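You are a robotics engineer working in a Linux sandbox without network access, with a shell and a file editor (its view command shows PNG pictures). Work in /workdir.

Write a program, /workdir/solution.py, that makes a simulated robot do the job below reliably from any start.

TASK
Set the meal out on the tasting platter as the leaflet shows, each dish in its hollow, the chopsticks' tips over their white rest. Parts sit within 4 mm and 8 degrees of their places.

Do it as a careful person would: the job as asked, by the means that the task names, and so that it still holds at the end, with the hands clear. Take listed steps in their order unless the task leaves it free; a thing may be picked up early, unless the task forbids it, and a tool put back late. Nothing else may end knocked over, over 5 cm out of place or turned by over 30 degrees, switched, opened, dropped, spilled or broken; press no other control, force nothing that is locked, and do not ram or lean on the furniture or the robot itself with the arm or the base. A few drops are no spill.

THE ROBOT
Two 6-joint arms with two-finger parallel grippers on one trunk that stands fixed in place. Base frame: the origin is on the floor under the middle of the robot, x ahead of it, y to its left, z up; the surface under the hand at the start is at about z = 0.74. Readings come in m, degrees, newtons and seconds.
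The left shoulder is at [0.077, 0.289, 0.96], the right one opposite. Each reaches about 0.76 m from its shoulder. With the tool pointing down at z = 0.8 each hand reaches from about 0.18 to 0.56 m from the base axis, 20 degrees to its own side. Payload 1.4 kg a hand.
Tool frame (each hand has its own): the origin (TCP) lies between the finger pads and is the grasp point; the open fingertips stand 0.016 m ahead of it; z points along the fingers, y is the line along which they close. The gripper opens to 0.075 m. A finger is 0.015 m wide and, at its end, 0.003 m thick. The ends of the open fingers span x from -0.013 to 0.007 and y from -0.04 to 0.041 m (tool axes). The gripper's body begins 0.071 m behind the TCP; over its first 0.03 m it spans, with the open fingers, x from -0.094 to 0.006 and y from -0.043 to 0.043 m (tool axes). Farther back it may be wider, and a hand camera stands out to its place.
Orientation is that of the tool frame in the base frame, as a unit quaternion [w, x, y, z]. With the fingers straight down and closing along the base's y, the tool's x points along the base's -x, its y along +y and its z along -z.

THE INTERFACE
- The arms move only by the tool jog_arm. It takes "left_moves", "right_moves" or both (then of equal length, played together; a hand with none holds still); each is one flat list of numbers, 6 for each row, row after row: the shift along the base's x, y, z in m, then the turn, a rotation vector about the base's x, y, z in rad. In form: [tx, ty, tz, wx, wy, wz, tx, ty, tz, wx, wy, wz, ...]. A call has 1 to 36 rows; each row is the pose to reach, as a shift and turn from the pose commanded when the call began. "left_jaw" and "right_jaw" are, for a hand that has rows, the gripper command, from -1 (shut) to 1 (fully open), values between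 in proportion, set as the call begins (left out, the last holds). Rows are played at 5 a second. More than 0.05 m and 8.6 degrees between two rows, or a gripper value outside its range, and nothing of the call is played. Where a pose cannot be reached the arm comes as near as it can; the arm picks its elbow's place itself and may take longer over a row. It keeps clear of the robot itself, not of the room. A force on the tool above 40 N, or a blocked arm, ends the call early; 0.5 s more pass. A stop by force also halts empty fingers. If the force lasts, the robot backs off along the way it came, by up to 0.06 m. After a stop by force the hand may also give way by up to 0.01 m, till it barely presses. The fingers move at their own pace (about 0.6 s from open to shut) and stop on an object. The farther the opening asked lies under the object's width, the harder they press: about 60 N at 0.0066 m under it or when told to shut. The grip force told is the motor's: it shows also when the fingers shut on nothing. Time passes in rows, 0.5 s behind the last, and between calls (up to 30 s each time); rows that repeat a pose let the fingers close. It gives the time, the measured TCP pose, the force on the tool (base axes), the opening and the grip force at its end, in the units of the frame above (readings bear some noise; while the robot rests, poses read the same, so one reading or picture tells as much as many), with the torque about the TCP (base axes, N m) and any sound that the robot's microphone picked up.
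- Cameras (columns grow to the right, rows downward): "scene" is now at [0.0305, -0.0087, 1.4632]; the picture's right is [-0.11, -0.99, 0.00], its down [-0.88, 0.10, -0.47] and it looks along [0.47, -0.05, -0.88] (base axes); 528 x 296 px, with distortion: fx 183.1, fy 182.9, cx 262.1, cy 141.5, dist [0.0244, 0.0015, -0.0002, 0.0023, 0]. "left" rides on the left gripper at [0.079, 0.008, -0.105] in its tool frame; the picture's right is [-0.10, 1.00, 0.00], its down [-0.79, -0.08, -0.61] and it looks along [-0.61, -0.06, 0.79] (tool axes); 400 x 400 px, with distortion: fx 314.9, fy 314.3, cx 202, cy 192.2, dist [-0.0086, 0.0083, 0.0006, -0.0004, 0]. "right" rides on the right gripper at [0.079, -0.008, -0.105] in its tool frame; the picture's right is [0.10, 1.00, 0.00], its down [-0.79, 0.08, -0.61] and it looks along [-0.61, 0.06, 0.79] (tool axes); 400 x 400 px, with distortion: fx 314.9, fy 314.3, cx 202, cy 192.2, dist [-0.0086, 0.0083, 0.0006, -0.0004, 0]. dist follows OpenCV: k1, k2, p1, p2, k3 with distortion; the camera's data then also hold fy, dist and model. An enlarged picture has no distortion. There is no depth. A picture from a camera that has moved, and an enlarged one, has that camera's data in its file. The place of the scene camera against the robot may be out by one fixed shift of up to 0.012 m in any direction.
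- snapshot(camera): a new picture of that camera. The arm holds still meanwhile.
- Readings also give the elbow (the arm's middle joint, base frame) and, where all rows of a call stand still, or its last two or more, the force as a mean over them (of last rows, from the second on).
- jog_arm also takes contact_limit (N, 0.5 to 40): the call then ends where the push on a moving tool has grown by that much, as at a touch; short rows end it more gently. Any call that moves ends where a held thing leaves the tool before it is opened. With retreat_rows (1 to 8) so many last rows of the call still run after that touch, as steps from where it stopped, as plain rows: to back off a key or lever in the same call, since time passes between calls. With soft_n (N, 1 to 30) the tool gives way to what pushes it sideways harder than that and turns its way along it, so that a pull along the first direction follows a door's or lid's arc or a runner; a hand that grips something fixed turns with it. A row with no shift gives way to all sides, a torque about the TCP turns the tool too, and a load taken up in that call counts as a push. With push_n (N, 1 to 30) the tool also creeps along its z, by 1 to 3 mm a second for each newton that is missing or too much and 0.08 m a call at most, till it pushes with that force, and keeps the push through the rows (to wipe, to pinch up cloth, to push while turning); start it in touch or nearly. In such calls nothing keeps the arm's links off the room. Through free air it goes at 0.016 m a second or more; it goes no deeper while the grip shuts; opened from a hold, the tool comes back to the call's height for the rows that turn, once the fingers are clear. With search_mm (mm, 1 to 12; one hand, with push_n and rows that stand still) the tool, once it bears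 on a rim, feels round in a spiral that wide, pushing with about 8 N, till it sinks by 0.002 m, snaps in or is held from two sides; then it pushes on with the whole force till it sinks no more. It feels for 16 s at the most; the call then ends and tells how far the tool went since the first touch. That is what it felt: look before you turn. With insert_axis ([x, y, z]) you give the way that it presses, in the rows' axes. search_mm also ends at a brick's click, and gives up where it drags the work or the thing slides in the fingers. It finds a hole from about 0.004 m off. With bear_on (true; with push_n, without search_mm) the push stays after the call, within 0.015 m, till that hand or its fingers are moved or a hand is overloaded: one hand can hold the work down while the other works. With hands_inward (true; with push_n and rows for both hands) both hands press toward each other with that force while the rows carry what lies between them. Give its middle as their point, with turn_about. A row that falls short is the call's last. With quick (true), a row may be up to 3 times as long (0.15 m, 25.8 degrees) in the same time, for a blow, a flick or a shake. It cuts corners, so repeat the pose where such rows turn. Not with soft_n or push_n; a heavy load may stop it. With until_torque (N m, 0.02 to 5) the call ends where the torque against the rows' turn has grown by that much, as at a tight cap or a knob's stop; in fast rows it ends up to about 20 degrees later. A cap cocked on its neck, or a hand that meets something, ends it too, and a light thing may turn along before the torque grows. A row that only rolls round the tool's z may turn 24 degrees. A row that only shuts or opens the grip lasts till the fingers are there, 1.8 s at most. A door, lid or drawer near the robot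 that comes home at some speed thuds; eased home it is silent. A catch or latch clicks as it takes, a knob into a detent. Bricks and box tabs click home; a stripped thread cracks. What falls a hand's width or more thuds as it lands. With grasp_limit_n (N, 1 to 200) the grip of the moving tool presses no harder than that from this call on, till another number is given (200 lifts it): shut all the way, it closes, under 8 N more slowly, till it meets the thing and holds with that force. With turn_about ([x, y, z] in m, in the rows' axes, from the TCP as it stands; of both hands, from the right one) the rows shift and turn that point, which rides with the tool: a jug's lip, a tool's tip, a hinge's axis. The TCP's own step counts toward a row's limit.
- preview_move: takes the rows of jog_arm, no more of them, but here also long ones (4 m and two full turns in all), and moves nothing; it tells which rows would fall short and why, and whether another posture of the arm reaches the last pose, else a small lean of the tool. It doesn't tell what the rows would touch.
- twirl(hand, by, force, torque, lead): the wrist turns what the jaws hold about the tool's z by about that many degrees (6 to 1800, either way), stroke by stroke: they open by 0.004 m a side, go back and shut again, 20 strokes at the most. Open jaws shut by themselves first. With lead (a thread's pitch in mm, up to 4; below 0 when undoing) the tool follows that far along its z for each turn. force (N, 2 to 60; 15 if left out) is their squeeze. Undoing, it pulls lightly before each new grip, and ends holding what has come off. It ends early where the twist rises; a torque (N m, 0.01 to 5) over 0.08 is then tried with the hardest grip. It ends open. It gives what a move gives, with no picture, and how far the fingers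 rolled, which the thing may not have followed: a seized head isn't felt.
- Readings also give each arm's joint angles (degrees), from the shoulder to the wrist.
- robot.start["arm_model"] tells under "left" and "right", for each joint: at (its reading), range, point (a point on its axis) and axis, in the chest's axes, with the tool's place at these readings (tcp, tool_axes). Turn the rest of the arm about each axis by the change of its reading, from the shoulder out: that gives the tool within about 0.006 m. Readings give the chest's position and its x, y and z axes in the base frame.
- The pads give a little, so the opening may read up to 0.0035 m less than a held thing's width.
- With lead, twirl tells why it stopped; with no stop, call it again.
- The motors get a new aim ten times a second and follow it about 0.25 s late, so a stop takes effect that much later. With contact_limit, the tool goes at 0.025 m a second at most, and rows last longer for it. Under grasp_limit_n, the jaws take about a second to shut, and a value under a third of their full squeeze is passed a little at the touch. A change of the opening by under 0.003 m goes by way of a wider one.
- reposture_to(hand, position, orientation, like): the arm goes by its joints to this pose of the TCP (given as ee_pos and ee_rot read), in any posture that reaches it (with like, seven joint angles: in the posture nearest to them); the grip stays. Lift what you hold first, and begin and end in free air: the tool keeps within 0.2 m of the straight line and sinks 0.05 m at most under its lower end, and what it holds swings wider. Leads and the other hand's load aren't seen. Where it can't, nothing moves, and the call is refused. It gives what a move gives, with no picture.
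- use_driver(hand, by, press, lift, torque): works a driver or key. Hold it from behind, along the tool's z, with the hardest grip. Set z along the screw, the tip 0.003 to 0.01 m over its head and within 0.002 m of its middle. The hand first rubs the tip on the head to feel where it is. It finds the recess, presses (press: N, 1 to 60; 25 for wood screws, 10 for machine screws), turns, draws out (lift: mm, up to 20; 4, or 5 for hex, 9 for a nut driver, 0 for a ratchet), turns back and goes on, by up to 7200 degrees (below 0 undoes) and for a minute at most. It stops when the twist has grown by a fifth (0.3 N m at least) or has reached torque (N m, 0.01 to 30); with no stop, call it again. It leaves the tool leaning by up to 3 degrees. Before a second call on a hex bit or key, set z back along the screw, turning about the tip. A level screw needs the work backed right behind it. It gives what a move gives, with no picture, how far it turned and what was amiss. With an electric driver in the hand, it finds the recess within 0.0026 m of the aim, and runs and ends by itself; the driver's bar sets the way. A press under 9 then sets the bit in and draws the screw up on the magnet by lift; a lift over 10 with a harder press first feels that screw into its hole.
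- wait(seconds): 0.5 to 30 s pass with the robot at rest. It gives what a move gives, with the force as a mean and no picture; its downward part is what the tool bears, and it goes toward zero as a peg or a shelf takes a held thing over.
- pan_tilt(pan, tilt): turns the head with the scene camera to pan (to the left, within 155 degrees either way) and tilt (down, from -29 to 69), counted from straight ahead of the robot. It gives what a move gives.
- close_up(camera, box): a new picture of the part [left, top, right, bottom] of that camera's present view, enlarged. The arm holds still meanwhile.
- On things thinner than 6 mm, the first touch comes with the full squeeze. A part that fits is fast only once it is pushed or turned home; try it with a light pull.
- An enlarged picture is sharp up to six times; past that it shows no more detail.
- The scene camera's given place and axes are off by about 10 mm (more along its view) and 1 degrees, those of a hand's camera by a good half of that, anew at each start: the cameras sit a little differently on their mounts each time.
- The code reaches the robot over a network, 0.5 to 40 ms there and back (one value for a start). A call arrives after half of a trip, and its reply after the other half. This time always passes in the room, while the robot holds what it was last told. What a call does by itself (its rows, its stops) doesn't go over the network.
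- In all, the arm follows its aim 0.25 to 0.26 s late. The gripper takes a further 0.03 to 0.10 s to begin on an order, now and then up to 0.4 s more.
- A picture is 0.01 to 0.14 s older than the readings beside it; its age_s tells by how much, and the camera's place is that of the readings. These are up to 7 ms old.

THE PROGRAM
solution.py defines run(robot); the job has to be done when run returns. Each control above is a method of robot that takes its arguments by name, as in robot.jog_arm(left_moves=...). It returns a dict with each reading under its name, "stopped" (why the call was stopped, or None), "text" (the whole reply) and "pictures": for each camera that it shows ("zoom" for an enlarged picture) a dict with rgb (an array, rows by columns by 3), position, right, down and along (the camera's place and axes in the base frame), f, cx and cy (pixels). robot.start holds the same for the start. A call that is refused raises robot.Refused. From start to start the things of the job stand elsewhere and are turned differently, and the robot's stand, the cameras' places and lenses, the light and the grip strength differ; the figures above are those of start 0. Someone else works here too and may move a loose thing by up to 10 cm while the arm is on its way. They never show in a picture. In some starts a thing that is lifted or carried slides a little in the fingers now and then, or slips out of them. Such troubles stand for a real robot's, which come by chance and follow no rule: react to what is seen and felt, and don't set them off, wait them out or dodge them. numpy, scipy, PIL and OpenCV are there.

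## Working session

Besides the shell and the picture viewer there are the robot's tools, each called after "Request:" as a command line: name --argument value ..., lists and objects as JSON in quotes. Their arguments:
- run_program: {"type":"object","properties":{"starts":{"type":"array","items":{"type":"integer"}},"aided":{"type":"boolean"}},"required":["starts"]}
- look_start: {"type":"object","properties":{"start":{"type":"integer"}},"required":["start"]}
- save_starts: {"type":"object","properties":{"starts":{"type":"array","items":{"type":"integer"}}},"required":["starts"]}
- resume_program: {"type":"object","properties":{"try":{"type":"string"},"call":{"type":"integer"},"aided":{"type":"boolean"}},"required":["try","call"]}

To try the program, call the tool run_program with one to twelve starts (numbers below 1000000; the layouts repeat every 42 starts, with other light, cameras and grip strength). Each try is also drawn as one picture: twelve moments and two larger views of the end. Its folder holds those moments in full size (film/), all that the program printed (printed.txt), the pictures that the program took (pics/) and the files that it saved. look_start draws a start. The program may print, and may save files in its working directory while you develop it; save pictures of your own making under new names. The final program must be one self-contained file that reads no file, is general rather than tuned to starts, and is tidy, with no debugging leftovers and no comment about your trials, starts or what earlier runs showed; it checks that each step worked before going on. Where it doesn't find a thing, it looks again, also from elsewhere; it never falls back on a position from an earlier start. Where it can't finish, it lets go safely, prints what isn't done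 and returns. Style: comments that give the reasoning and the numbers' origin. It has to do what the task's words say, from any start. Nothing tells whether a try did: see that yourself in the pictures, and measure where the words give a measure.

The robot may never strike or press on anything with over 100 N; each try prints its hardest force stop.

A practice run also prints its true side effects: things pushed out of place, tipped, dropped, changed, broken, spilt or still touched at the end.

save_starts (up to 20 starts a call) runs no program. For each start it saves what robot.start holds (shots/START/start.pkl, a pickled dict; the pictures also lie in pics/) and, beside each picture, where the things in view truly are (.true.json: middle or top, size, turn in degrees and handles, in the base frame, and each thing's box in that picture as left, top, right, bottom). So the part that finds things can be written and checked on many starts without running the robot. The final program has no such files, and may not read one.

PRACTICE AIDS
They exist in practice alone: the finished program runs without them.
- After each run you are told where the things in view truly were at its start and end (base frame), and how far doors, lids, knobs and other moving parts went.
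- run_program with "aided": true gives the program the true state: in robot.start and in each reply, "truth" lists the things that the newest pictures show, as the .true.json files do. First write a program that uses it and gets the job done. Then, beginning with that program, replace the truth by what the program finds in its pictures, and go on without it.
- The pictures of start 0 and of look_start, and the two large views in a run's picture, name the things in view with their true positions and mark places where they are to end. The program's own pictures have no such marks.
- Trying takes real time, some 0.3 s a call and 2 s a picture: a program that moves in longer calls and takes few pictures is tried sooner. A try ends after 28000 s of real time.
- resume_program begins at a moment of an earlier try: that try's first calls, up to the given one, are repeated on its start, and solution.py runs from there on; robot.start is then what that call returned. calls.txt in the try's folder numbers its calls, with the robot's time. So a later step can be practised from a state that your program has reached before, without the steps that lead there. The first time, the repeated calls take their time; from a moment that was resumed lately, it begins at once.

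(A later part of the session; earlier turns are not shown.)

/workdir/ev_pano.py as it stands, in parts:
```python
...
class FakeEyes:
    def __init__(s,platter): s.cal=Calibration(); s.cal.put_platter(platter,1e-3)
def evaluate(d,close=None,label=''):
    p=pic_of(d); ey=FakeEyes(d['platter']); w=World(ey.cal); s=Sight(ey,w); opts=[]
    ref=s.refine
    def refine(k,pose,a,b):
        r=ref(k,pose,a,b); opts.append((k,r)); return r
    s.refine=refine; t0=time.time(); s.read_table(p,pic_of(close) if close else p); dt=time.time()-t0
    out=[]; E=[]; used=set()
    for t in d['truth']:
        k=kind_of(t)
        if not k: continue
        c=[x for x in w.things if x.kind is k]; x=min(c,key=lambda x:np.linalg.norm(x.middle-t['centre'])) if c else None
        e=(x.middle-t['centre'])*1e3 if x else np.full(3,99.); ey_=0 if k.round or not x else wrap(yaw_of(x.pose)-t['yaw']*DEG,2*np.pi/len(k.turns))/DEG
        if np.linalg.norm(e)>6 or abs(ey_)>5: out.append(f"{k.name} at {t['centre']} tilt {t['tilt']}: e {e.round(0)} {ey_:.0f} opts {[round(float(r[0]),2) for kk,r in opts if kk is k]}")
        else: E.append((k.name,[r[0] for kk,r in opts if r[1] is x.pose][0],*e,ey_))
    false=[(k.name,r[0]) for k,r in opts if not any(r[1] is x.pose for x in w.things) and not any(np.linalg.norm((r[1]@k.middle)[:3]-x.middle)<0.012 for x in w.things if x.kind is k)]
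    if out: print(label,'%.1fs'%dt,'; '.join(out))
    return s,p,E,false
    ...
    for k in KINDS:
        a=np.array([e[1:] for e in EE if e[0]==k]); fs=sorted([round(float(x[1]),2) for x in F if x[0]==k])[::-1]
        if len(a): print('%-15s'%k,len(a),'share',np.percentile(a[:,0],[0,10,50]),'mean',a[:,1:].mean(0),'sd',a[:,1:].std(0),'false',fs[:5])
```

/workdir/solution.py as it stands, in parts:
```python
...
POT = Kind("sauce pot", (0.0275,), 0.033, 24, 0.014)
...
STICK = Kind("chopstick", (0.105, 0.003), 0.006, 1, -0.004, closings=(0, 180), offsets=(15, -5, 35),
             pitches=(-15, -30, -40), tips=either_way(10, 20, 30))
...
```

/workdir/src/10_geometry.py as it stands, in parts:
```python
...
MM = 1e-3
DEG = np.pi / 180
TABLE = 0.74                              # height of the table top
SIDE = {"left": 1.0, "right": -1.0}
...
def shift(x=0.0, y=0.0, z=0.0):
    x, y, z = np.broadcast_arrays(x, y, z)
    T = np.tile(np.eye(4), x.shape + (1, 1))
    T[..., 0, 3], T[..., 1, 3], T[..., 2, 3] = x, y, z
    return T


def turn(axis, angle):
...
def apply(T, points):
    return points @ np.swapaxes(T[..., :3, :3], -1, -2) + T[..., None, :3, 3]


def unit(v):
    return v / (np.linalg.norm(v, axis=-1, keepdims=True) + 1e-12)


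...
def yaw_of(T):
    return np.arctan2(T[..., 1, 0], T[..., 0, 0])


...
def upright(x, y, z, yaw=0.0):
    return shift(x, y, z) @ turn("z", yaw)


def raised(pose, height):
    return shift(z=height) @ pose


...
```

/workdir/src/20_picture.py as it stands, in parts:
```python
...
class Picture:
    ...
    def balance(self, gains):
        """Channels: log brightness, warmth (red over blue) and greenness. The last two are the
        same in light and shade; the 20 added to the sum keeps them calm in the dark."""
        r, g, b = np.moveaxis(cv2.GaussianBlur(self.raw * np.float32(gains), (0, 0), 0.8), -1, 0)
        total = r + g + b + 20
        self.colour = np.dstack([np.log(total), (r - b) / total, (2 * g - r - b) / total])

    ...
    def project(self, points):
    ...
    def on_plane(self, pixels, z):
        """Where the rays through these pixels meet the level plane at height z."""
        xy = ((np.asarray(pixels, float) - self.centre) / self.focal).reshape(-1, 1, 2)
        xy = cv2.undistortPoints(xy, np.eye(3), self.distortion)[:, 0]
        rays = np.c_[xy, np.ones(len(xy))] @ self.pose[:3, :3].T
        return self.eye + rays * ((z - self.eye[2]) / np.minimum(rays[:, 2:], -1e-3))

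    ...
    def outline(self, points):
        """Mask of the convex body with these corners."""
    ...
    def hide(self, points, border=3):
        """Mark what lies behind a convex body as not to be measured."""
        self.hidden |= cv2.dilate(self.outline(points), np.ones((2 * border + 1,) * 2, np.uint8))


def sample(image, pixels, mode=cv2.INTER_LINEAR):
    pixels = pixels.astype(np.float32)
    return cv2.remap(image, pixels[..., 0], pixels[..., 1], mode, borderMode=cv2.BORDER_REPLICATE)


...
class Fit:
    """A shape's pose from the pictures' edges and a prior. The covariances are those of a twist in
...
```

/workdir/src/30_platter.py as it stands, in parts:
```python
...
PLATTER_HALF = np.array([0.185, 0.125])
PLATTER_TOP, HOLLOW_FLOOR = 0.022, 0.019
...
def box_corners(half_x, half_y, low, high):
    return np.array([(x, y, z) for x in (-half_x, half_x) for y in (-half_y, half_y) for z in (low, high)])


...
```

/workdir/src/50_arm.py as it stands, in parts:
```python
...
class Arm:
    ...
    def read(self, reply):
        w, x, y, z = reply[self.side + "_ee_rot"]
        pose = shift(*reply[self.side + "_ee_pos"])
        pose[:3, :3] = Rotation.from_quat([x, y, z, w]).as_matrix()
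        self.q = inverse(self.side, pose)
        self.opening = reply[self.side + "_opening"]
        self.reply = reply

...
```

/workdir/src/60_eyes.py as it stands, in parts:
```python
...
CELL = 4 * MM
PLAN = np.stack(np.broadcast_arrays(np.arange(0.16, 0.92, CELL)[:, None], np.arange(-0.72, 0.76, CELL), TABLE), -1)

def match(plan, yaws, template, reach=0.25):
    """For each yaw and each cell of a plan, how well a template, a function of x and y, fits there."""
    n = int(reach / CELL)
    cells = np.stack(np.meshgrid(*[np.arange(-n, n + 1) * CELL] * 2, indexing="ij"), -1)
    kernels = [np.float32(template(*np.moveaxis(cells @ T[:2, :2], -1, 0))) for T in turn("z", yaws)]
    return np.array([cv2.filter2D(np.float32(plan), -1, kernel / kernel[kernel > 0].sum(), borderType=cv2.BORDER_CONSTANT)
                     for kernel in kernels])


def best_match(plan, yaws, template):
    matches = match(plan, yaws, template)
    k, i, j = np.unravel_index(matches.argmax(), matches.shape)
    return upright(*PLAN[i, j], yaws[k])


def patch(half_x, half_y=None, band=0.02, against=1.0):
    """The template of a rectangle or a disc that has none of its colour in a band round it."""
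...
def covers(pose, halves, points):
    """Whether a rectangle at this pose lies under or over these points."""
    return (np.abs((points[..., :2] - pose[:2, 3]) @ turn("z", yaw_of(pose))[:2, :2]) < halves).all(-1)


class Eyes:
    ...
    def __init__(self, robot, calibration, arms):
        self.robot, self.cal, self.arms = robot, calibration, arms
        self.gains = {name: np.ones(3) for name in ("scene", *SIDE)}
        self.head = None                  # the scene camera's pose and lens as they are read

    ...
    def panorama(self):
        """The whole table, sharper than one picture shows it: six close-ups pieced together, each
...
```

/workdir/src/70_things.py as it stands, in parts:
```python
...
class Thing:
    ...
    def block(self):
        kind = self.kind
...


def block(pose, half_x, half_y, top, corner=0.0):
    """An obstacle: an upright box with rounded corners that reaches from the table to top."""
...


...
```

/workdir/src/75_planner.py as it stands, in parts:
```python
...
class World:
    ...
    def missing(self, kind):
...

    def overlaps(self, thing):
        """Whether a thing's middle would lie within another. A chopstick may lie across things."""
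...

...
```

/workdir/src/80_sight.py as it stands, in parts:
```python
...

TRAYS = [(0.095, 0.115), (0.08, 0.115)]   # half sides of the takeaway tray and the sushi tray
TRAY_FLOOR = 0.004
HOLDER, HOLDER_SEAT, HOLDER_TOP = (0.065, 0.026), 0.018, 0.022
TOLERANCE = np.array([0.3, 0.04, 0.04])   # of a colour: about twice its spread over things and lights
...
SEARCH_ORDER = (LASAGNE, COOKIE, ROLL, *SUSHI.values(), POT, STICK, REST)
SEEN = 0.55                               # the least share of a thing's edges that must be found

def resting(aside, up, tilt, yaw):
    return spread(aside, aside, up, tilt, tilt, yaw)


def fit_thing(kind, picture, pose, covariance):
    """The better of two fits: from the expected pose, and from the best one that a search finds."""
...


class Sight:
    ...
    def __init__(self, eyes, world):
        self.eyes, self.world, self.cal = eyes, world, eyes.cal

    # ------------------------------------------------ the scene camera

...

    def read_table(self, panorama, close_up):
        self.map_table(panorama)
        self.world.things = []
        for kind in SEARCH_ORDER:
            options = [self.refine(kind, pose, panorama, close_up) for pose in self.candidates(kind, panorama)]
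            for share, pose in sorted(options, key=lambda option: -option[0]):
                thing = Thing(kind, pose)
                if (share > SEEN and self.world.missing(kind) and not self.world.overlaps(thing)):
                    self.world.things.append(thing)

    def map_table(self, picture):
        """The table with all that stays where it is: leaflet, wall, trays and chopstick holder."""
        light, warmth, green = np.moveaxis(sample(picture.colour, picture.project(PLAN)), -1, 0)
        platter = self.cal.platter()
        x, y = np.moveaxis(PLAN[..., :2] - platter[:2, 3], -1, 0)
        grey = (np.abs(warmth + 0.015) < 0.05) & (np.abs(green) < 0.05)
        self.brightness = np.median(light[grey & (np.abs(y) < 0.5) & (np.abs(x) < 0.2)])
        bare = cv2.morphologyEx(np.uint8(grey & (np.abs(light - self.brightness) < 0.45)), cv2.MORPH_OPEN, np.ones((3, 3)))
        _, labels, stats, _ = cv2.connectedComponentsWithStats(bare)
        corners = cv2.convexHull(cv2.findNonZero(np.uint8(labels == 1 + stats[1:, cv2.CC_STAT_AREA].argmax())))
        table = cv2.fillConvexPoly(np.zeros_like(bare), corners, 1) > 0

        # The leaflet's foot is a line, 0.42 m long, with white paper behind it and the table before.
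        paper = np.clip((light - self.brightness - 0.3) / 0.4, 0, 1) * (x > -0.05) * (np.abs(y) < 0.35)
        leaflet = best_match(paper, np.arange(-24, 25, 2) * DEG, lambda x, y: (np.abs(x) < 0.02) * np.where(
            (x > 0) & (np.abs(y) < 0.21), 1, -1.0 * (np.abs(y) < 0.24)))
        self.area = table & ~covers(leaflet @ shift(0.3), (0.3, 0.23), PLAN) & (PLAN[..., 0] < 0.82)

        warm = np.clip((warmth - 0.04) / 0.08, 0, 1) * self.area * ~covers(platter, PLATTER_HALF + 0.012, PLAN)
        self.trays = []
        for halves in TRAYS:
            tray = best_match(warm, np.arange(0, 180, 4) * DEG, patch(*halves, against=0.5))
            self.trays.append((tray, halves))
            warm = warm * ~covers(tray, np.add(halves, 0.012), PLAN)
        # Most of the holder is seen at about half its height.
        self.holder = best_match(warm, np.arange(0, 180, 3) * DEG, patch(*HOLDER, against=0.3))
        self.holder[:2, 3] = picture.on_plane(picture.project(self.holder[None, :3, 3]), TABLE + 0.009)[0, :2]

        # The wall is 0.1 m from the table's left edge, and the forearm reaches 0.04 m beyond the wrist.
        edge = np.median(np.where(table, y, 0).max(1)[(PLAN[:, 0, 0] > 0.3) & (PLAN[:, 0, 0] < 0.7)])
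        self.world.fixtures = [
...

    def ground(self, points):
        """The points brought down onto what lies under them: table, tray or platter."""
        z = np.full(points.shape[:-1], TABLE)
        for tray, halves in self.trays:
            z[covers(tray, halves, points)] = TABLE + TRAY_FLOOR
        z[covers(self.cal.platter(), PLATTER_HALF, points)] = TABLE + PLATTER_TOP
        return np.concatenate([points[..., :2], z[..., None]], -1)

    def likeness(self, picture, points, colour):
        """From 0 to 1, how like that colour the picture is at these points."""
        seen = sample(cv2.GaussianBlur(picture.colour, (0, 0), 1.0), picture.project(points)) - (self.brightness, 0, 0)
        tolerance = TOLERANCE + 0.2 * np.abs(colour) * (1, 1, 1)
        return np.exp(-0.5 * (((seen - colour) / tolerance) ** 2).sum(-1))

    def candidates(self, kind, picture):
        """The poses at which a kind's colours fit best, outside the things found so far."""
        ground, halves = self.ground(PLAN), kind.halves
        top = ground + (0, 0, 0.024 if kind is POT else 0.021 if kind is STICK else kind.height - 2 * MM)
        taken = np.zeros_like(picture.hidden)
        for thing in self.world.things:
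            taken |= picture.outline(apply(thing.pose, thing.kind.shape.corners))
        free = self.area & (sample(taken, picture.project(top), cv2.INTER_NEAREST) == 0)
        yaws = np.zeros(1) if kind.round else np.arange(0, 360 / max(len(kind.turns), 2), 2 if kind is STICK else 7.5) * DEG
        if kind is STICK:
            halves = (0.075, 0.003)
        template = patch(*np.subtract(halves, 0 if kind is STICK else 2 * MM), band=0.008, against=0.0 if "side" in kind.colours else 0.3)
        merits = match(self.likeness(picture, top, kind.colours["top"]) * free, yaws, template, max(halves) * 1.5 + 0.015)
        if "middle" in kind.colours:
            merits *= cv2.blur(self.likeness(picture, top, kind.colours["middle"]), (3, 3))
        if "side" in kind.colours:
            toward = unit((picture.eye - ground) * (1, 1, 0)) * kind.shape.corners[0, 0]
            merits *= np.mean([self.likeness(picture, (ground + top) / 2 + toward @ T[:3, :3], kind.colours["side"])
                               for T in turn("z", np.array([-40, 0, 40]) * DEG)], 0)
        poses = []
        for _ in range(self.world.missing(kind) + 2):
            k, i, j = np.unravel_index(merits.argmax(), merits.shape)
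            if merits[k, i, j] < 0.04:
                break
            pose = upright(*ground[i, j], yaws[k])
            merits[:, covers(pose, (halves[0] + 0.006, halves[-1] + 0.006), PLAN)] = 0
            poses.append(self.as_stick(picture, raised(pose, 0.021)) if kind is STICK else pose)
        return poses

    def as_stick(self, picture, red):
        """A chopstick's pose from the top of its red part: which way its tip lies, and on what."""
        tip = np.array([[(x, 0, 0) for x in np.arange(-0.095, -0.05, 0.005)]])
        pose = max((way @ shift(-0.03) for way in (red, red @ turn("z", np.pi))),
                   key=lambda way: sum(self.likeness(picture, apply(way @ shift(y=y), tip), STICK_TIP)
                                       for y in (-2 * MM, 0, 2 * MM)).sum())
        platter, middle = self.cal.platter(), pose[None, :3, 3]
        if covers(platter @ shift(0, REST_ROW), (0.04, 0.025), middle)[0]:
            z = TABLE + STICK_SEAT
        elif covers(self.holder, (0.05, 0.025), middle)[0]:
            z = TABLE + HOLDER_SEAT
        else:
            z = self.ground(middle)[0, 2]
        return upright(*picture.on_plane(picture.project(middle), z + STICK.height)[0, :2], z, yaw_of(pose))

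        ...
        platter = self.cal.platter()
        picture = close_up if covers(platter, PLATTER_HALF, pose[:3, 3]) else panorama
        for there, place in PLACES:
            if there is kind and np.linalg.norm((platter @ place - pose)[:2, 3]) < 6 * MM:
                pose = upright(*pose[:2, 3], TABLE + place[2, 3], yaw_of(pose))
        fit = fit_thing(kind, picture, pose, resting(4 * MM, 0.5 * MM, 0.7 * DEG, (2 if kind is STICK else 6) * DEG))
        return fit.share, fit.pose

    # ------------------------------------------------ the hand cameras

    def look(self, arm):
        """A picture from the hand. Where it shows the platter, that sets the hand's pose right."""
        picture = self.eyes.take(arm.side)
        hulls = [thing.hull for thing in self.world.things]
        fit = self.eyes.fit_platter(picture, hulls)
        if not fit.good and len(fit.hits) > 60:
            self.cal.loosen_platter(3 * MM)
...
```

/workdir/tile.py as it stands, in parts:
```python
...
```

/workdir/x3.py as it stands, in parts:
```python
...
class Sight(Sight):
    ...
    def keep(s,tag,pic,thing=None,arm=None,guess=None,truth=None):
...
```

View /workdir/my/a.png

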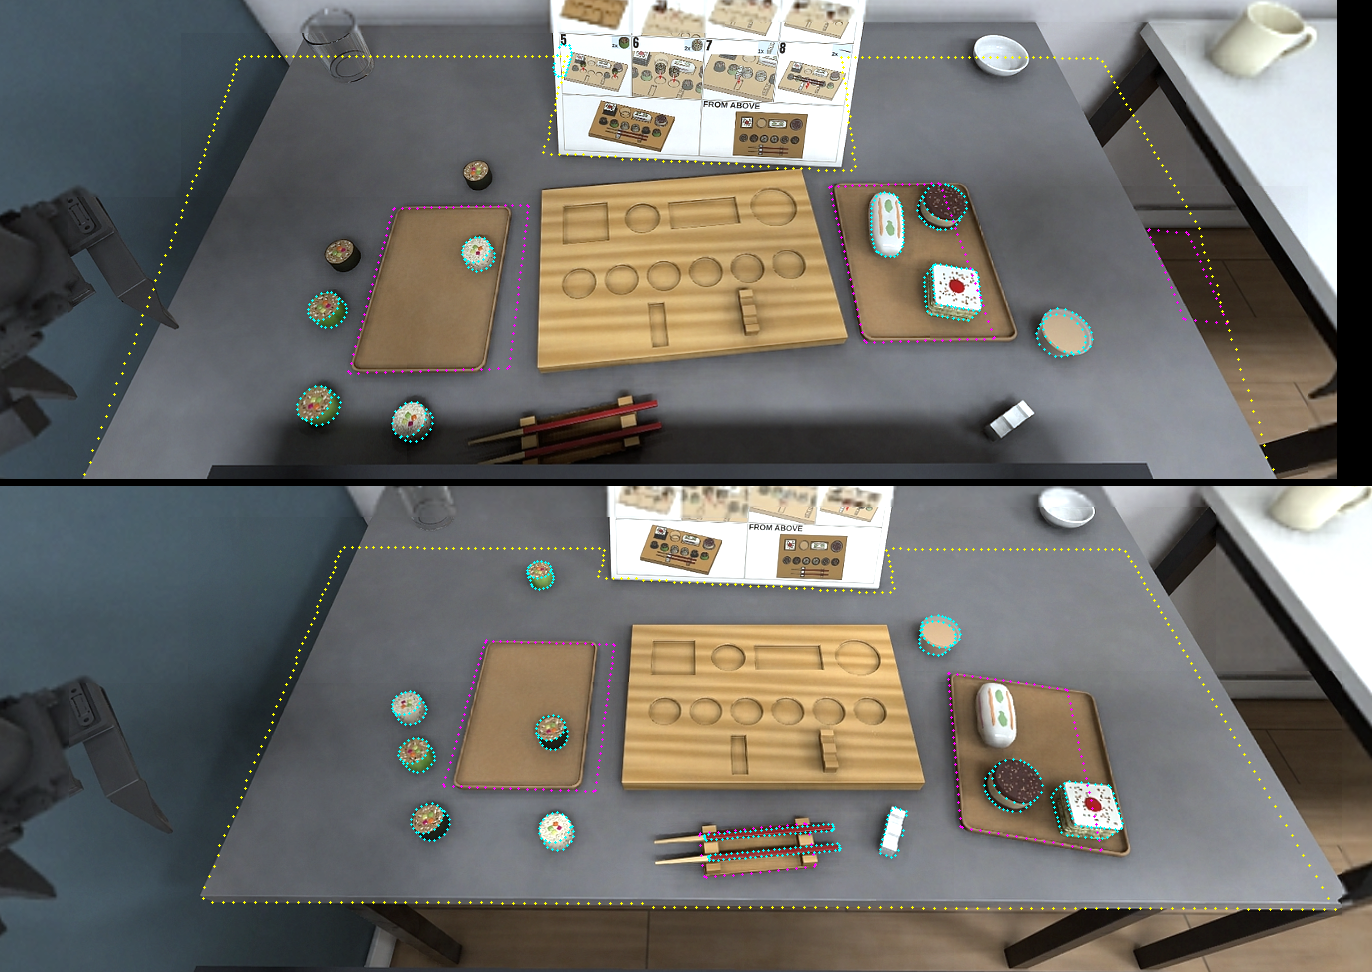

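```bash
cd /workdir; python3 - <<'E'
s=open('src/80_sight.py').read()
a=s.index('    def read_table'); b=s.index('    def ground')
s=s[:a]+'''    def read_table(self, panorama, close_up):
        self.lift_shade(panorama)
        panorama.hide(MOUNTING_PLATE)
        if self.area is None:
            self.map_room(panorama)
        panorama.hide(apply(self.leaflet, LEAFLET))
        self.map_table(panorama)
        self.world.things = []
        for kind in SEARCH_ORDER:
            options = [(colour, *self.refine(kind, pose, panorama, close_up))
                       for colour, pose in self.candidates(kind, panorama)]
            for colour, share, pose in sorted(options, key=lambda option: -option[0] * option[1] ** 2):
                thing = Thing(kind, pose)
                if share > SEEN and self.world.missing(kind) and not self.world.overlaps(thing):
                    self.world.things.append(thing)

    def lift_shade(self, picture):
        """Count the brightness from the grey table's, with the robot's shadow on it evened out."""
        light, grey = picture.colour[..., 0], is_grey(picture.colour)
        round_platter = picture.outline(apply(self.cal.platter(), box_corners(0.5, 0.2, 0, 0))) > 0
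        usual = np.median(light[grey & round_platter])
        weight = np.float32(grey & (light < usual + 0.25))
        # The shadow's edge runs along the picture's rows.
        total, count = (cv2.blur(cv2.blur(values, (71, 7)), (71, 7)) for values in (weight * (light - usual), weight))
        shade = np.minimum(total / (count + 0.01), 0)
        picture.balance(self.eyes.gains["scene"] * np.exp(-1.1 * shade)[..., None])
        picture.smooth = cv2.GaussianBlur(picture.colour, (0, 0), 1.0) - np.float32([usual, 0, 0])

    def map_room(self, picture):
        """What stays where it is: the leaflet, the wall, and the part of the table that things may be on."""
        plan = sample(picture.smooth, picture.project(PLAN))
        self.site = self.cal.platter()[:3, 3]
        x, y, _ = np.moveaxis(PLAN - self.site, -1, 0)
        # The leaflet's foot is a line, 0.42 m long, with white paper behind it and the table before.
        paper = np.clip((plan[..., 0] - 0.3) / 0.4, 0, 1) * (x > -0.05) * (np.abs(y) < 0.35)
        self.leaflet = best_match(paper, np.arange(-24, 25, 2) * DEG, lambda x, y: (np.abs(x) < 0.02) * np.where(
            (x > 0) & (np.abs(y) < 0.21), 1, -1.0 * (np.abs(y) < 0.24)))
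        # The table is 1.3 m wide, with the platter within 0.07 m of its middle and 0.27 m or more from
        # its front edge. The wall is 0.1 m from its left edge; the forearm reaches 0.05 m beyond the wrist.
        ended = (is_grey(plan)[np.abs(x[:, 0]) < 0.2].mean(0) < 0.6) & (y[0] > 0.58) | (y[0] > 0.7)
        edge = PLAN[0, ended, 1].min(initial=PLAN[0, -1, 1])
        self.area = (np.abs(PLAN[..., 1] - edge + 0.65) < 0.64) & (x > -0.28) & (PLAN[..., 0] < 0.83)
        self.room = [block(self.leaflet @ shift(0.1), 0.1, 0.21, TABLE + 0.08),
                     block(self.leaflet @ shift(0.115), 0.085, 0.21, TABLE + 0.3),
                     block(shift(0.5, edge + 0.15), 1.0, 0.1, 2.0)]

    def map_table(self, picture):
        """The trays to both sides of the platter, the chopsticks' holder before it, and the bare spots."""
        pixels = picture.project(PLAN + (0, 0, 0.007))
        plan, open_view = sample(picture.smooth, pixels), self.area & (sample(picture.hidden, pixels, cv2.INTER_NEAREST) == 0)
        x, y, _ = np.moveaxis(PLAN - self.site, -1, 0)
        warm = np.clip((plan[..., 1] - 0.03) / 0.08, 0, 1) * open_view * ~covers(self.cal.platter(), PLATTER_HALF + 0.012, PLAN)
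        self.trays = []
        for side, halves in TRAYS.items():
            tray = best_match(warm * (y * SIDE[side] > 0), np.arange(-30, 31, 4) * DEG, patch(*halves, against=0.5))
            self.trays.append((tray, halves))
            warm = warm * ~covers(tray, np.add(halves, 0.012), PLAN)
        self.holder = best_match(warm * (np.abs(y) < 0.35), np.arange(0, 180, 3) * DEG, patch(*HOLDER, against=0.7), 0.1)
        self.world.fixtures = self.room + [block(self.holder, *HOLDER, TABLE + 0.004)] + [
            block(self.holder @ shift(end), 0.011, 0.028, TABLE + HOLDER_TOP) for end in (-0.055, 0.055)]
        bare = is_grey(plan) & (np.abs(plan[..., 0]) < 0.45) & open_view
        spots = (cv2.distanceTransform(np.uint8(bare), cv2.DIST_L2, 5) * CELL > 0.04) & (np.abs(y) < 0.45) & (x < 0.12)
        self.world.free_spots = PLAN[::8, ::8][spots[::8, ::8]]

'''+s[b:]
a=s.index('    def likeness'); b=s.index('    def as_stick')
s=s[:a]+'''    def candidates(self, kind, picture):
        """The poses at which a kind's colours fit best, outside the things found so far, with their merits."""
        ground, halves = self.ground(PLAN), kind.halves
        top = ground + (0, 0, 0.024 if kind is POT else 0.021 if kind is STICK else kind.height - 2 * MM)
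        taken = picture.hidden.copy()
        for thing in self.world.things:
            taken |= picture.outline(apply(thing.pose, thing.kind.shape.corners))
        free = self.area & (sample(taken, picture.project(top), cv2.INTER_NEAREST) == 0)
        yaws = np.zeros(1) if kind.round else np.arange(0, 360 / max(len(kind.turns), 2), 3 if kind is STICK else 7.5) * DEG
        halves = np.array((0.075, 0.003) if kind is STICK else np.subtract(halves, 2 * MM))
        template = patch(*halves, band=0.008, against=0.0 if "side" in kind.colours else 0.3)
        merits = match(likeness(picture, top, kind.colours["top"]) * free, yaws, template, 1.42 * halves.max() + 0.015)
        if "middle" in kind.colours:
            merits *= cv2.blur(likeness(picture, top, kind.colours["middle"]), (3, 3))
        if "side" in kind.colours:
            toward = unit((picture.eye - ground) * (1, 1, 0)) * kind.shape.corners[0, 0]
            merits *= np.mean([likeness(picture, (ground + top) / 2 + toward @ T[:3, :3], kind.colours["side"])
                               for T in turn("z", np.array([-40, 0, 40]) * DEG)], 0)
        options = []
        for _ in range(self.world.missing(kind) + 2):
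            k, i, j = np.unravel_index(merits.argmax(), merits.shape)
            merit, pose = merits[k, i, j], upright(*ground[i, j], yaws[k])
            if merit < 0.04:
                break
            options.append((merit, self.as_stick(picture, raised(pose, 0.021)) if kind is STICK else pose))
            merits[:, covers(pose, halves[[0, -1]] + 0.01, PLAN)] = 0
        return options

'''+s[b:]
s=s.replace("self.likeness(","likeness(")
a=s.index('        platter, middle = self.cal.platter(), pose[None'); b=s.index('    # ------------------------------------------------ the hand cameras')
s=s[:a]+'''        return self.settled(STICK, raised(pose, -STICK.height), picture)

    def settled(self, kind, pose, picture):
        """The pose slid along the line of sight till the thing rests on what is there."""
        platter, top = self.cal.platter(), picture.project(apply(pose, np.array([(0, 0, 0.7 * kind.height)])))
        point, levels = pose[:3, 3], [place for there, place in PLACES if there is kind]
        for z in (TABLE + levels[0][2, 3], TABLE + HOLDER_SEAT, *TABLE + np.array([PLATTER_TOP, TRAY_FLOOR, 0])):
            point = np.r_[picture.on_plane(top, z + 0.7 * kind.height)[0, :2], z]
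            if z == TABLE + levels[0][2, 3]:
                rests = any(covers(platter @ place, (0.04, 0.012) if kind is STICK else (0.005, 0.005), point) for place in levels)
            elif z == TABLE + HOLDER_SEAT:
                rests = kind is STICK and covers(self.holder, (0.05, 0.025), point)
            else:
                rests = self.ground(point)[2] >= z - 1e-6
            if rests:
                break
        return upright(*point, yaw_of(pose))

    def refine(self, kind, pose, panorama, close_up):
        """A candidate's share of edges and its exact pose."""
        picture = close_up if covers(self.cal.platter(), PLATTER_HALF, pose[:3, 3]) else panorama
        doubt = resting(4 * MM, 0.5 * MM, 0.7 * DEG, (2 if kind is STICK else 6) * DEG)
        fit = fit_thing(kind, picture, pose, doubt)
        fit = Fit(kind.shape, [picture], self.settled(kind, fit.pose, picture), doubt, reaches=(3, 3))
        return fit.share, fit.pose

'''+s[b:]
s=s.replace('''TRAYS = [(0.095, 0.115), (0.08, 0.115)]   # half sides of the takeaway tray and the sushi tray''','''TRAYS = {"left": (0.115, 0.08), "right": (0.115, 0.095)}          # half sides
LEAFLET = np.array([(x, y, z) for x, z in ((-0.004, 0), (0.15, 0.27), (0.2, 0)) for y in (-0.215, 0.215)])
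MOUNTING_PLATE = box_corners(0.15, 0.42, 0.86, 0.88)              # of the robot's own arms''')
s=s.replace('''def resting(''','''def is_grey(colour):
    return (np.abs(colour[..., 1] + 0.015) < 0.04) & (np.abs(colour[..., 2]) < 0.035)


def likeness(picture, points, colour):
    """From 0 to 1, how like that colour the panorama is at these points."""
    seen = sample(picture.smooth, picture.project(points))
    return np.exp(-0.5 * (((seen - colour) / (TOLERANCE + 0.2 * np.abs(colour))) ** 2).sum(-1))


def resting(''')
s=s.replace('''eyes, world, eyes.cal
''','''eyes, world, eyes.cal
        self.area = None
''')
s=s.replace("z = np.full(points.shape[:-1], TABLE)\n        for tray, halves in self.trays:\n            z[covers(tray, halves, points)] = TABLE + TRAY_FLOOR\n        z[covers(self.cal.platter(), PLATTER_HALF, points)] = TABLE + PLATTER_TOP","z = TABLE + np.max([TRAY_FLOOR * covers(tray, halves, points) for tray, halves in self.trays]\n                           + [PLATTER_TOP * covers(self.cal.platter(), PLATTER_HALF, points)], 0)")
open('src/80_sight.py','w').write(s)
s=open('src/60_eyes.py').read()
s=s.replace("def best_match(plan, yaws, template):\n    matches = match(plan, yaws, template)","def best_match(plan, yaws, template, reach=0.25):\n    matches = match(plan, yaws, template, reach)").replace("def match(plan, yaws, template, reach=0.25):","def match(plan, yaws, template, reach):")
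open('src/60_eyes.py','w').write(s)
s=open('src/20_picture.py').read()
s=s.replace("self.raw * np.float32(gains)","np.float32(self.raw * gains)")
open('src/20_picture.py','w').write(s)
s=open('ev_pano.py').read()
s=s.replace("def __init__(s,platter): s.cal","def __init__(s,platter,g): s.gains={'scene':g}; s.cal").replace("FakeEyes(d['platter'])","FakeEyes(d['platter'],d['gains'])")
s=s.replace("    ref=s.refine\n","    ref=s.refine; cand=s.candidates; col={}\n    def candidates(k,p):\n        o=cand(k,p); col.update({id(P):m for m,P in o}); keep.append(o); return o\n    s.candidates=candidates; keep=[]\n").replace("opts.append((k,r)); return r","opts.append((k,(*r,col[id(pose)]))); return r")
s=s.replace("[round(float(r[0]),2) for kk,r in opts if kk is k]","' '.join('%.2f/%.2f'%(r[0],r[2]) for kk,r in opts if kk is k)".replace("'",'"').replace('"',"'")).replace("""out.append(f"{k.name} at {t['centre']} tilt {t['tilt']}: e {e.round(0)} {ey_:.0f} opts {' '.join('%.2f/%.2f'%(r[0],r[2]) for kk,r in opts if kk is k)}")""","""out.append(f"{k.name} at {t['centre']} tilt {t['tilt']}: e {e.round(0)} {ey_:.0f} "+' '.join('%.2f/%.2f'%(r[0],r[2]) for kk,r in opts if kk is k))""")
s=s.replace("[r[0] for kk,r in opts if r[1] is x.pose][0],*e,ey_","*[(r[0],r[2]) for kk,r in opts if r[1] is x.pose][0],*e,ey_").replace("false=[(k.name,r[0])","false=[(k.name,r[0],r[2])").replace("np.linalg.norm(e)>6","np.linalg.norm(e)>9 or abs(e[2])>2.6")
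s=s.replace("fs=sorted([round(float(x[1]),2) for x in F if x[0]==k])[::-1]","fs=['%.2f/%.2f'%x[1:] for x in sorted([x for x in F if x[0]==k and x[1]>0.5],key=lambda x:-x[2])]").replace("'mean',a[:,1:].mean(0),'sd',a[:,1:].std(0),'false',fs[:5]","'col',np.percentile(a[:,1],[0,10,50]),'mean',a[:,2:].mean(0).round(1),'sd',a[:,2:].std(0).round(1),'false',*fs[:3]")
open('ev_pano.py','w').write(s)
E
export OMP_NUM_THREADS=1 OPENBLAS_NUM_THREADS=1; time python3 ev_pano.py 'runs/013*' 2>&1 | cut -c1-250 | tail -30
```

```text
013_start0 1 6.7s white rest at [0.42, -0.068, 0.77] tilt 0: e [-13.  -0.   3.] 2 0.47/0.60 0.53/0.55 0.79/0.47
013_start4 2 7.4s white rest at [0.432, -0.057, 0.77] tilt 0: e [-185. -613.  -19.] -84 0.62/0.61 0.69/0.47 0.12/0.45
013_start6 0 9.2s white rest at [0.216, -0.441, 0.751] tilt 0: e [99. 99. 99.] 0 0.26/0.69 0.50/0.68 0.10/0.62
013_start6 1 9.4s white rest at [0.216, -0.441, 0.751] tilt 0: e [99. 99. 99.] 0 0.38/0.68 0.29/0.67 0.33/0.66
013_start6 8 8.5s white rest at [0.216, -0.441, 0.751] tilt 0: e [99. 99. 99.] 0 0.38/0.68 0.29/0.67 0.33/0.66
013_start7 1 6.4s white rest at [0.426, -0.067, 0.77] tilt 0: e [-177. -616.  -19.] -88 0.62/0.57 0.31/0.47 0.50/0.44; chopstick at [0.415, -0.106, 0.78] tilt 0: e [23. -1. -0.] 0 1.00/0.63 0.92/0.60 0.36/0.29 0.38/0.27
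013_start8 1 7.6s chopstick at [0.199, 0.12, 0.761] tilt 0: e [23.  4. -0.] 1 0.68/0.51 0.54/0.26 0.32/0.23 0.20/0.20
nori sushi      44 share [0.75 0.83 0.88] col [0.2  0.31 0.5 ] mean [-0.5 -2.   0.4  0. ] sd [2.2 1.5 0.4 0. ] false 0.98/0.12 0.97/0.11 0.53/0.10
cucumber sushi  44 share [0.76 0.81 0.97] col [0.19 0.36 0.42] mean [ 0.4 -1.8  0.5  0. ] sd [2.7 1.6 0.  0. ] false 0.59/0.10 0.58/0.05
sesame sushi    44 share [0.73 0.76 0.87] col [0.38 0.44 0.63] mean [ 0.4 -1.8  0.5  0. ] sd [2.3 1.5 0.  0. ] false
lasagne         22 share [0.82 0.88 0.94] col [0.3  0.41 0.5 ] mean [ 0.6  0.2 -0.   1.2] sd [1.8 0.9 0.  0.6] false
sauce pot       22 share [0.71 0.83 0.87] col [0.47 0.75 0.84] mean [-1.2  0.9  1.1  0. ] sd [2.7 1.5 0.5 0. ] false
cookie          22 share [0.86 0.88 0.95] col [0.62 0.8  0.86] mean [-0.2  1.7  0.   0. ] sd [2. 1. 0. 0.] false 0.51/0.27 0.51/0.18
summer roll     22 share [0.7  0.74 0.81] col [0.45 0.55 0.6 ] mean [-2.   0.6 -0.  -0.5] sd [1.8 1.5 0.2 1. ] false
white rest      16 share [0.7  0.88 0.97] col [0.68 0.69 0.73] mean [ 0.7  1.2  0.  -0.2] sd [1.7 1.4 0.  0.5] false 0.55/0.74 0.55/0.74 0.55/0.72
chopstick       42 share [0.62 0.68 0.91] col [0.27 0.53 0.63] mean [ 1.3  0.6 -0.  -0.3] sd [0.8 1.6 0.  0.5] false 0.54/0.26
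real	2m49.111s
user	2m39.962s
sys	0m1.250s
```

```bash
cd /workdir && ls -la . src && wc -l src/* && cat build.py lib.py
```

```text
.:
total 216
drwxr-xr-x  8 agent agent  4096 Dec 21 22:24 .
drwxr-xr-x 22 root  root   4096 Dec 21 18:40 ..
-rw-r--r--  1 agent agent  5478 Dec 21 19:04 ba.py
-rw-r--r--  1 agent agent  1396 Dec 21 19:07 ba2.py
-rw-r--r--  1 agent agent   316 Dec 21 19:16 build.py
-rw-r--r--  1 agent agent  1534 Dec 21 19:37 dbg.py
-rw-r--r--  1 agent agent  2308 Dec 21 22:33 ev_pano.py
-rw-r--r--  1 agent agent  1304 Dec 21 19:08 kin.py
-rw-r--r--  1 agent agent  1285 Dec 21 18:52 kin0.py
-rw-r--r--  1 agent agent  1825 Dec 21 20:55 lib.py
-rw-r--r--  1 agent agent  1260 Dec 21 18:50 lib0.py
-rw-r--r--  1 agent agent     0 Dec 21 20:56 log.txt
-rw-r--r--  1 agent agent  2676 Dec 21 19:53 mk.py
drwxr-xr-x  2 agent agent  4096 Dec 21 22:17 my
drwxr-xr-x  2 agent agent  4096 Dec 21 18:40 pics
-rw-r--r--  1 agent agent  2497 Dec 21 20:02 plan_test.py
-rw-r--r--  1 agent agent   407 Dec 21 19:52 replay.py
drwxr-xr-x 39 agent agent  4096 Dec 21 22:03 runs
drwxr-xr-x 22 agent agent  4096 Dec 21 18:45 shots
-rw-r--r--  1 agent agent   197 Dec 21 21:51 show.sh
-rw-r--r--  1 agent agent 68117 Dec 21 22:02 solution.py
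drwxr-xr-x  2 agent agent  4096 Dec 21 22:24 src
drwxr-xr-x  3 agent agent  4096 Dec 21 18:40 start0
-rw-r--r--  1 agent agent  1787 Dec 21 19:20 t.py
-rw-r--r--  1 agent agent   804 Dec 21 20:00 t2.py
-rw-r--r--  1 agent agent   764 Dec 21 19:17 tile.py
-rw-r--r--  1 agent agent  2916 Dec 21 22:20 tune.py
-rw-r--r--  1 agent agent   802 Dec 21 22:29 v1.py
-rw-r--r--  1 agent agent   686 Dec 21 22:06 v2.py
-rw-r--r--  1 agent agent   760 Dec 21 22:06 v3.py
-rw-r--r--  1 agent agent  1472 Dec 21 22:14 v4.py
-rw-r--r--  1 agent agent  1134 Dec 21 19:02 vis0.py
-rw-r--r--  1 agent agent  3851 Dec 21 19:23 x1.py
-rw-r--r--  1 agent agent  2711 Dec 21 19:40 x2.py
-rw-r--r--  1 agent agent  4371 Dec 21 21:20 x3.py
-rw-r--r--  1 agent agent  1418 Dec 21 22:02 x4.py
-rw-r--r--  1 agent agent   322 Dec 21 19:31 xrec.py

src:
total 108
drwxr-xr-x 2 agent agent  4096 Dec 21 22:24 .
drwxr-xr-x 8 agent agent  4096 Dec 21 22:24 ..
-rw-r--r-- 1 agent agent  5833 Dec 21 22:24 10_geometry.py
-rw-r--r-- 1 agent agent  9286 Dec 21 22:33 20_picture.py
-rw-r--r-- 1 agent agent  3546 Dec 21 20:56 30_platter.py
-rw-r--r-- 1 agent agent  5907 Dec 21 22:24 40_calibration.py
-rw-r--r-- 1 agent agent  6031 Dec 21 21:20 50_arm.py
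-rw-r--r-- 1 agent agent  9859 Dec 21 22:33 60_eyes.py
-rw-r--r-- 1 agent agent  3279 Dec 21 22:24 65_shapes.py
-rw-r--r-- 1 agent agent  7457 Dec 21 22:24 70_things.py
-rw-r--r-- 1 agent agent  7878 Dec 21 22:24 75_planner.py
-rw-r--r-- 1 agent agent 13511 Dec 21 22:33 80_sight.py
-rw-r--r-- 1 agent agent 11617 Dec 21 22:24 90_job.py
  168 src/10_geometry.py
  178 src/20_picture.py
   73 src/30_platter.py
  120 src/40_calibration.py
  119 src/50_arm.py
  181 src/60_eyes.py
   80 src/65_shapes.py
  133 src/70_things.py
  151 src/75_planner.py
  229 src/80_sight.py
  250 src/90_job.py
 1682 total
import sys,glob
def core(upto='99'): return "".join(open(f).read() for f in sorted(glob.glob('/workdir/src/[0-9]*.py')) if f.split('/')[-1][:2]<=upto)
if __name__=="__main__":
    extra="".join(open(f).read() for f in sys.argv[2:])
    open('/workdir/solution.py','w').write((core(sys.argv[1])+extra).rstrip()+"\n")
import sys,pickle,glob,numpy as np,cv2
from build import core
exec(core('89'))
from tile import tile
from dbg import *
np.set_printoptions(precision=2,suppress=True,linewidth=200)
def load(run): return pickle.load(open(glob.glob(f'/workdir/runs/{run}*/data.pkl')[0],'rb'))
def pic_of(d):
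    p=Picture(d['data'],d['pose'],d['gains']); p.name=d['name']
    if d.get('tool') is not None:
        class A: opening=d['opening']
        for b in Arm.fingers(A): p.hide(apply(d['tool'],b))
    return p
KINDS={k.name:k for k in [*SUSHI.values(),LASAGNE,POT,COOKIE,ROLL,REST,STICK]}
NAMES={'nori':SUSHI['nori'],'cucumber':SUSHI['cucumber'],'sesame':SUSHI['sesame'],'lasagne':LASAGNE,'peanut':POT,'mint':ROLL,'small':COOKIE,'red':STICK}
def kind_of(t): return REST if t['name']=='chopstick rest' else NAMES.get(t['name'].split()[0]) if 'tray' not in t['name'] else None
def true_pose(d):
    k=KINDS[d['kind']]; g=d['guess']; c=[t for t in d['truth'] if kind_of(t) is k]
    if not c: return None
    mid=(g@[0,0,k.height/2,1])[:3]; t=min(c,key=lambda t:np.linalg.norm(t['centre']-mid))
    yaw=yaw_of(g)+(0 if k.round else wrap(t['yaw']*DEG-yaw_of(g),2*np.pi/len(k.turns)))
    return upright(*t['centre'][:2],t['centre'][2]-k.height/2+(0.0005 if round(k.height*1e3)%2 else 0),yaw)
def crop(p,pose,k,size=400,margin=1.25,lines=(),gain=1.5):
    px=p.project(apply(pose,k.hull)); c=(px.min(0)+px.max(0))/2; r=np.ptp(px,axis=0).max()/2*margin
    s=size/(2*r); M=np.array([[s,0,size/2-s*c[0]],[0,s,size/2-s*c[1]]])
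    im=cv2.warpAffine(p.raw,M,(size,size),flags=cv2.INTER_CUBIC); im=np.uint8(np.clip(im*gain,0,255))
    for pts,col in lines:
        for q in (pts if pts.shape[-1]==2 else p.project(pts))@M[:,:2].T+M[:,2]:
            if np.abs(q).max()<5000: cv2.circle(im,tuple(int(v) for v in np.round(q)),1,col,-1)
    return im
```

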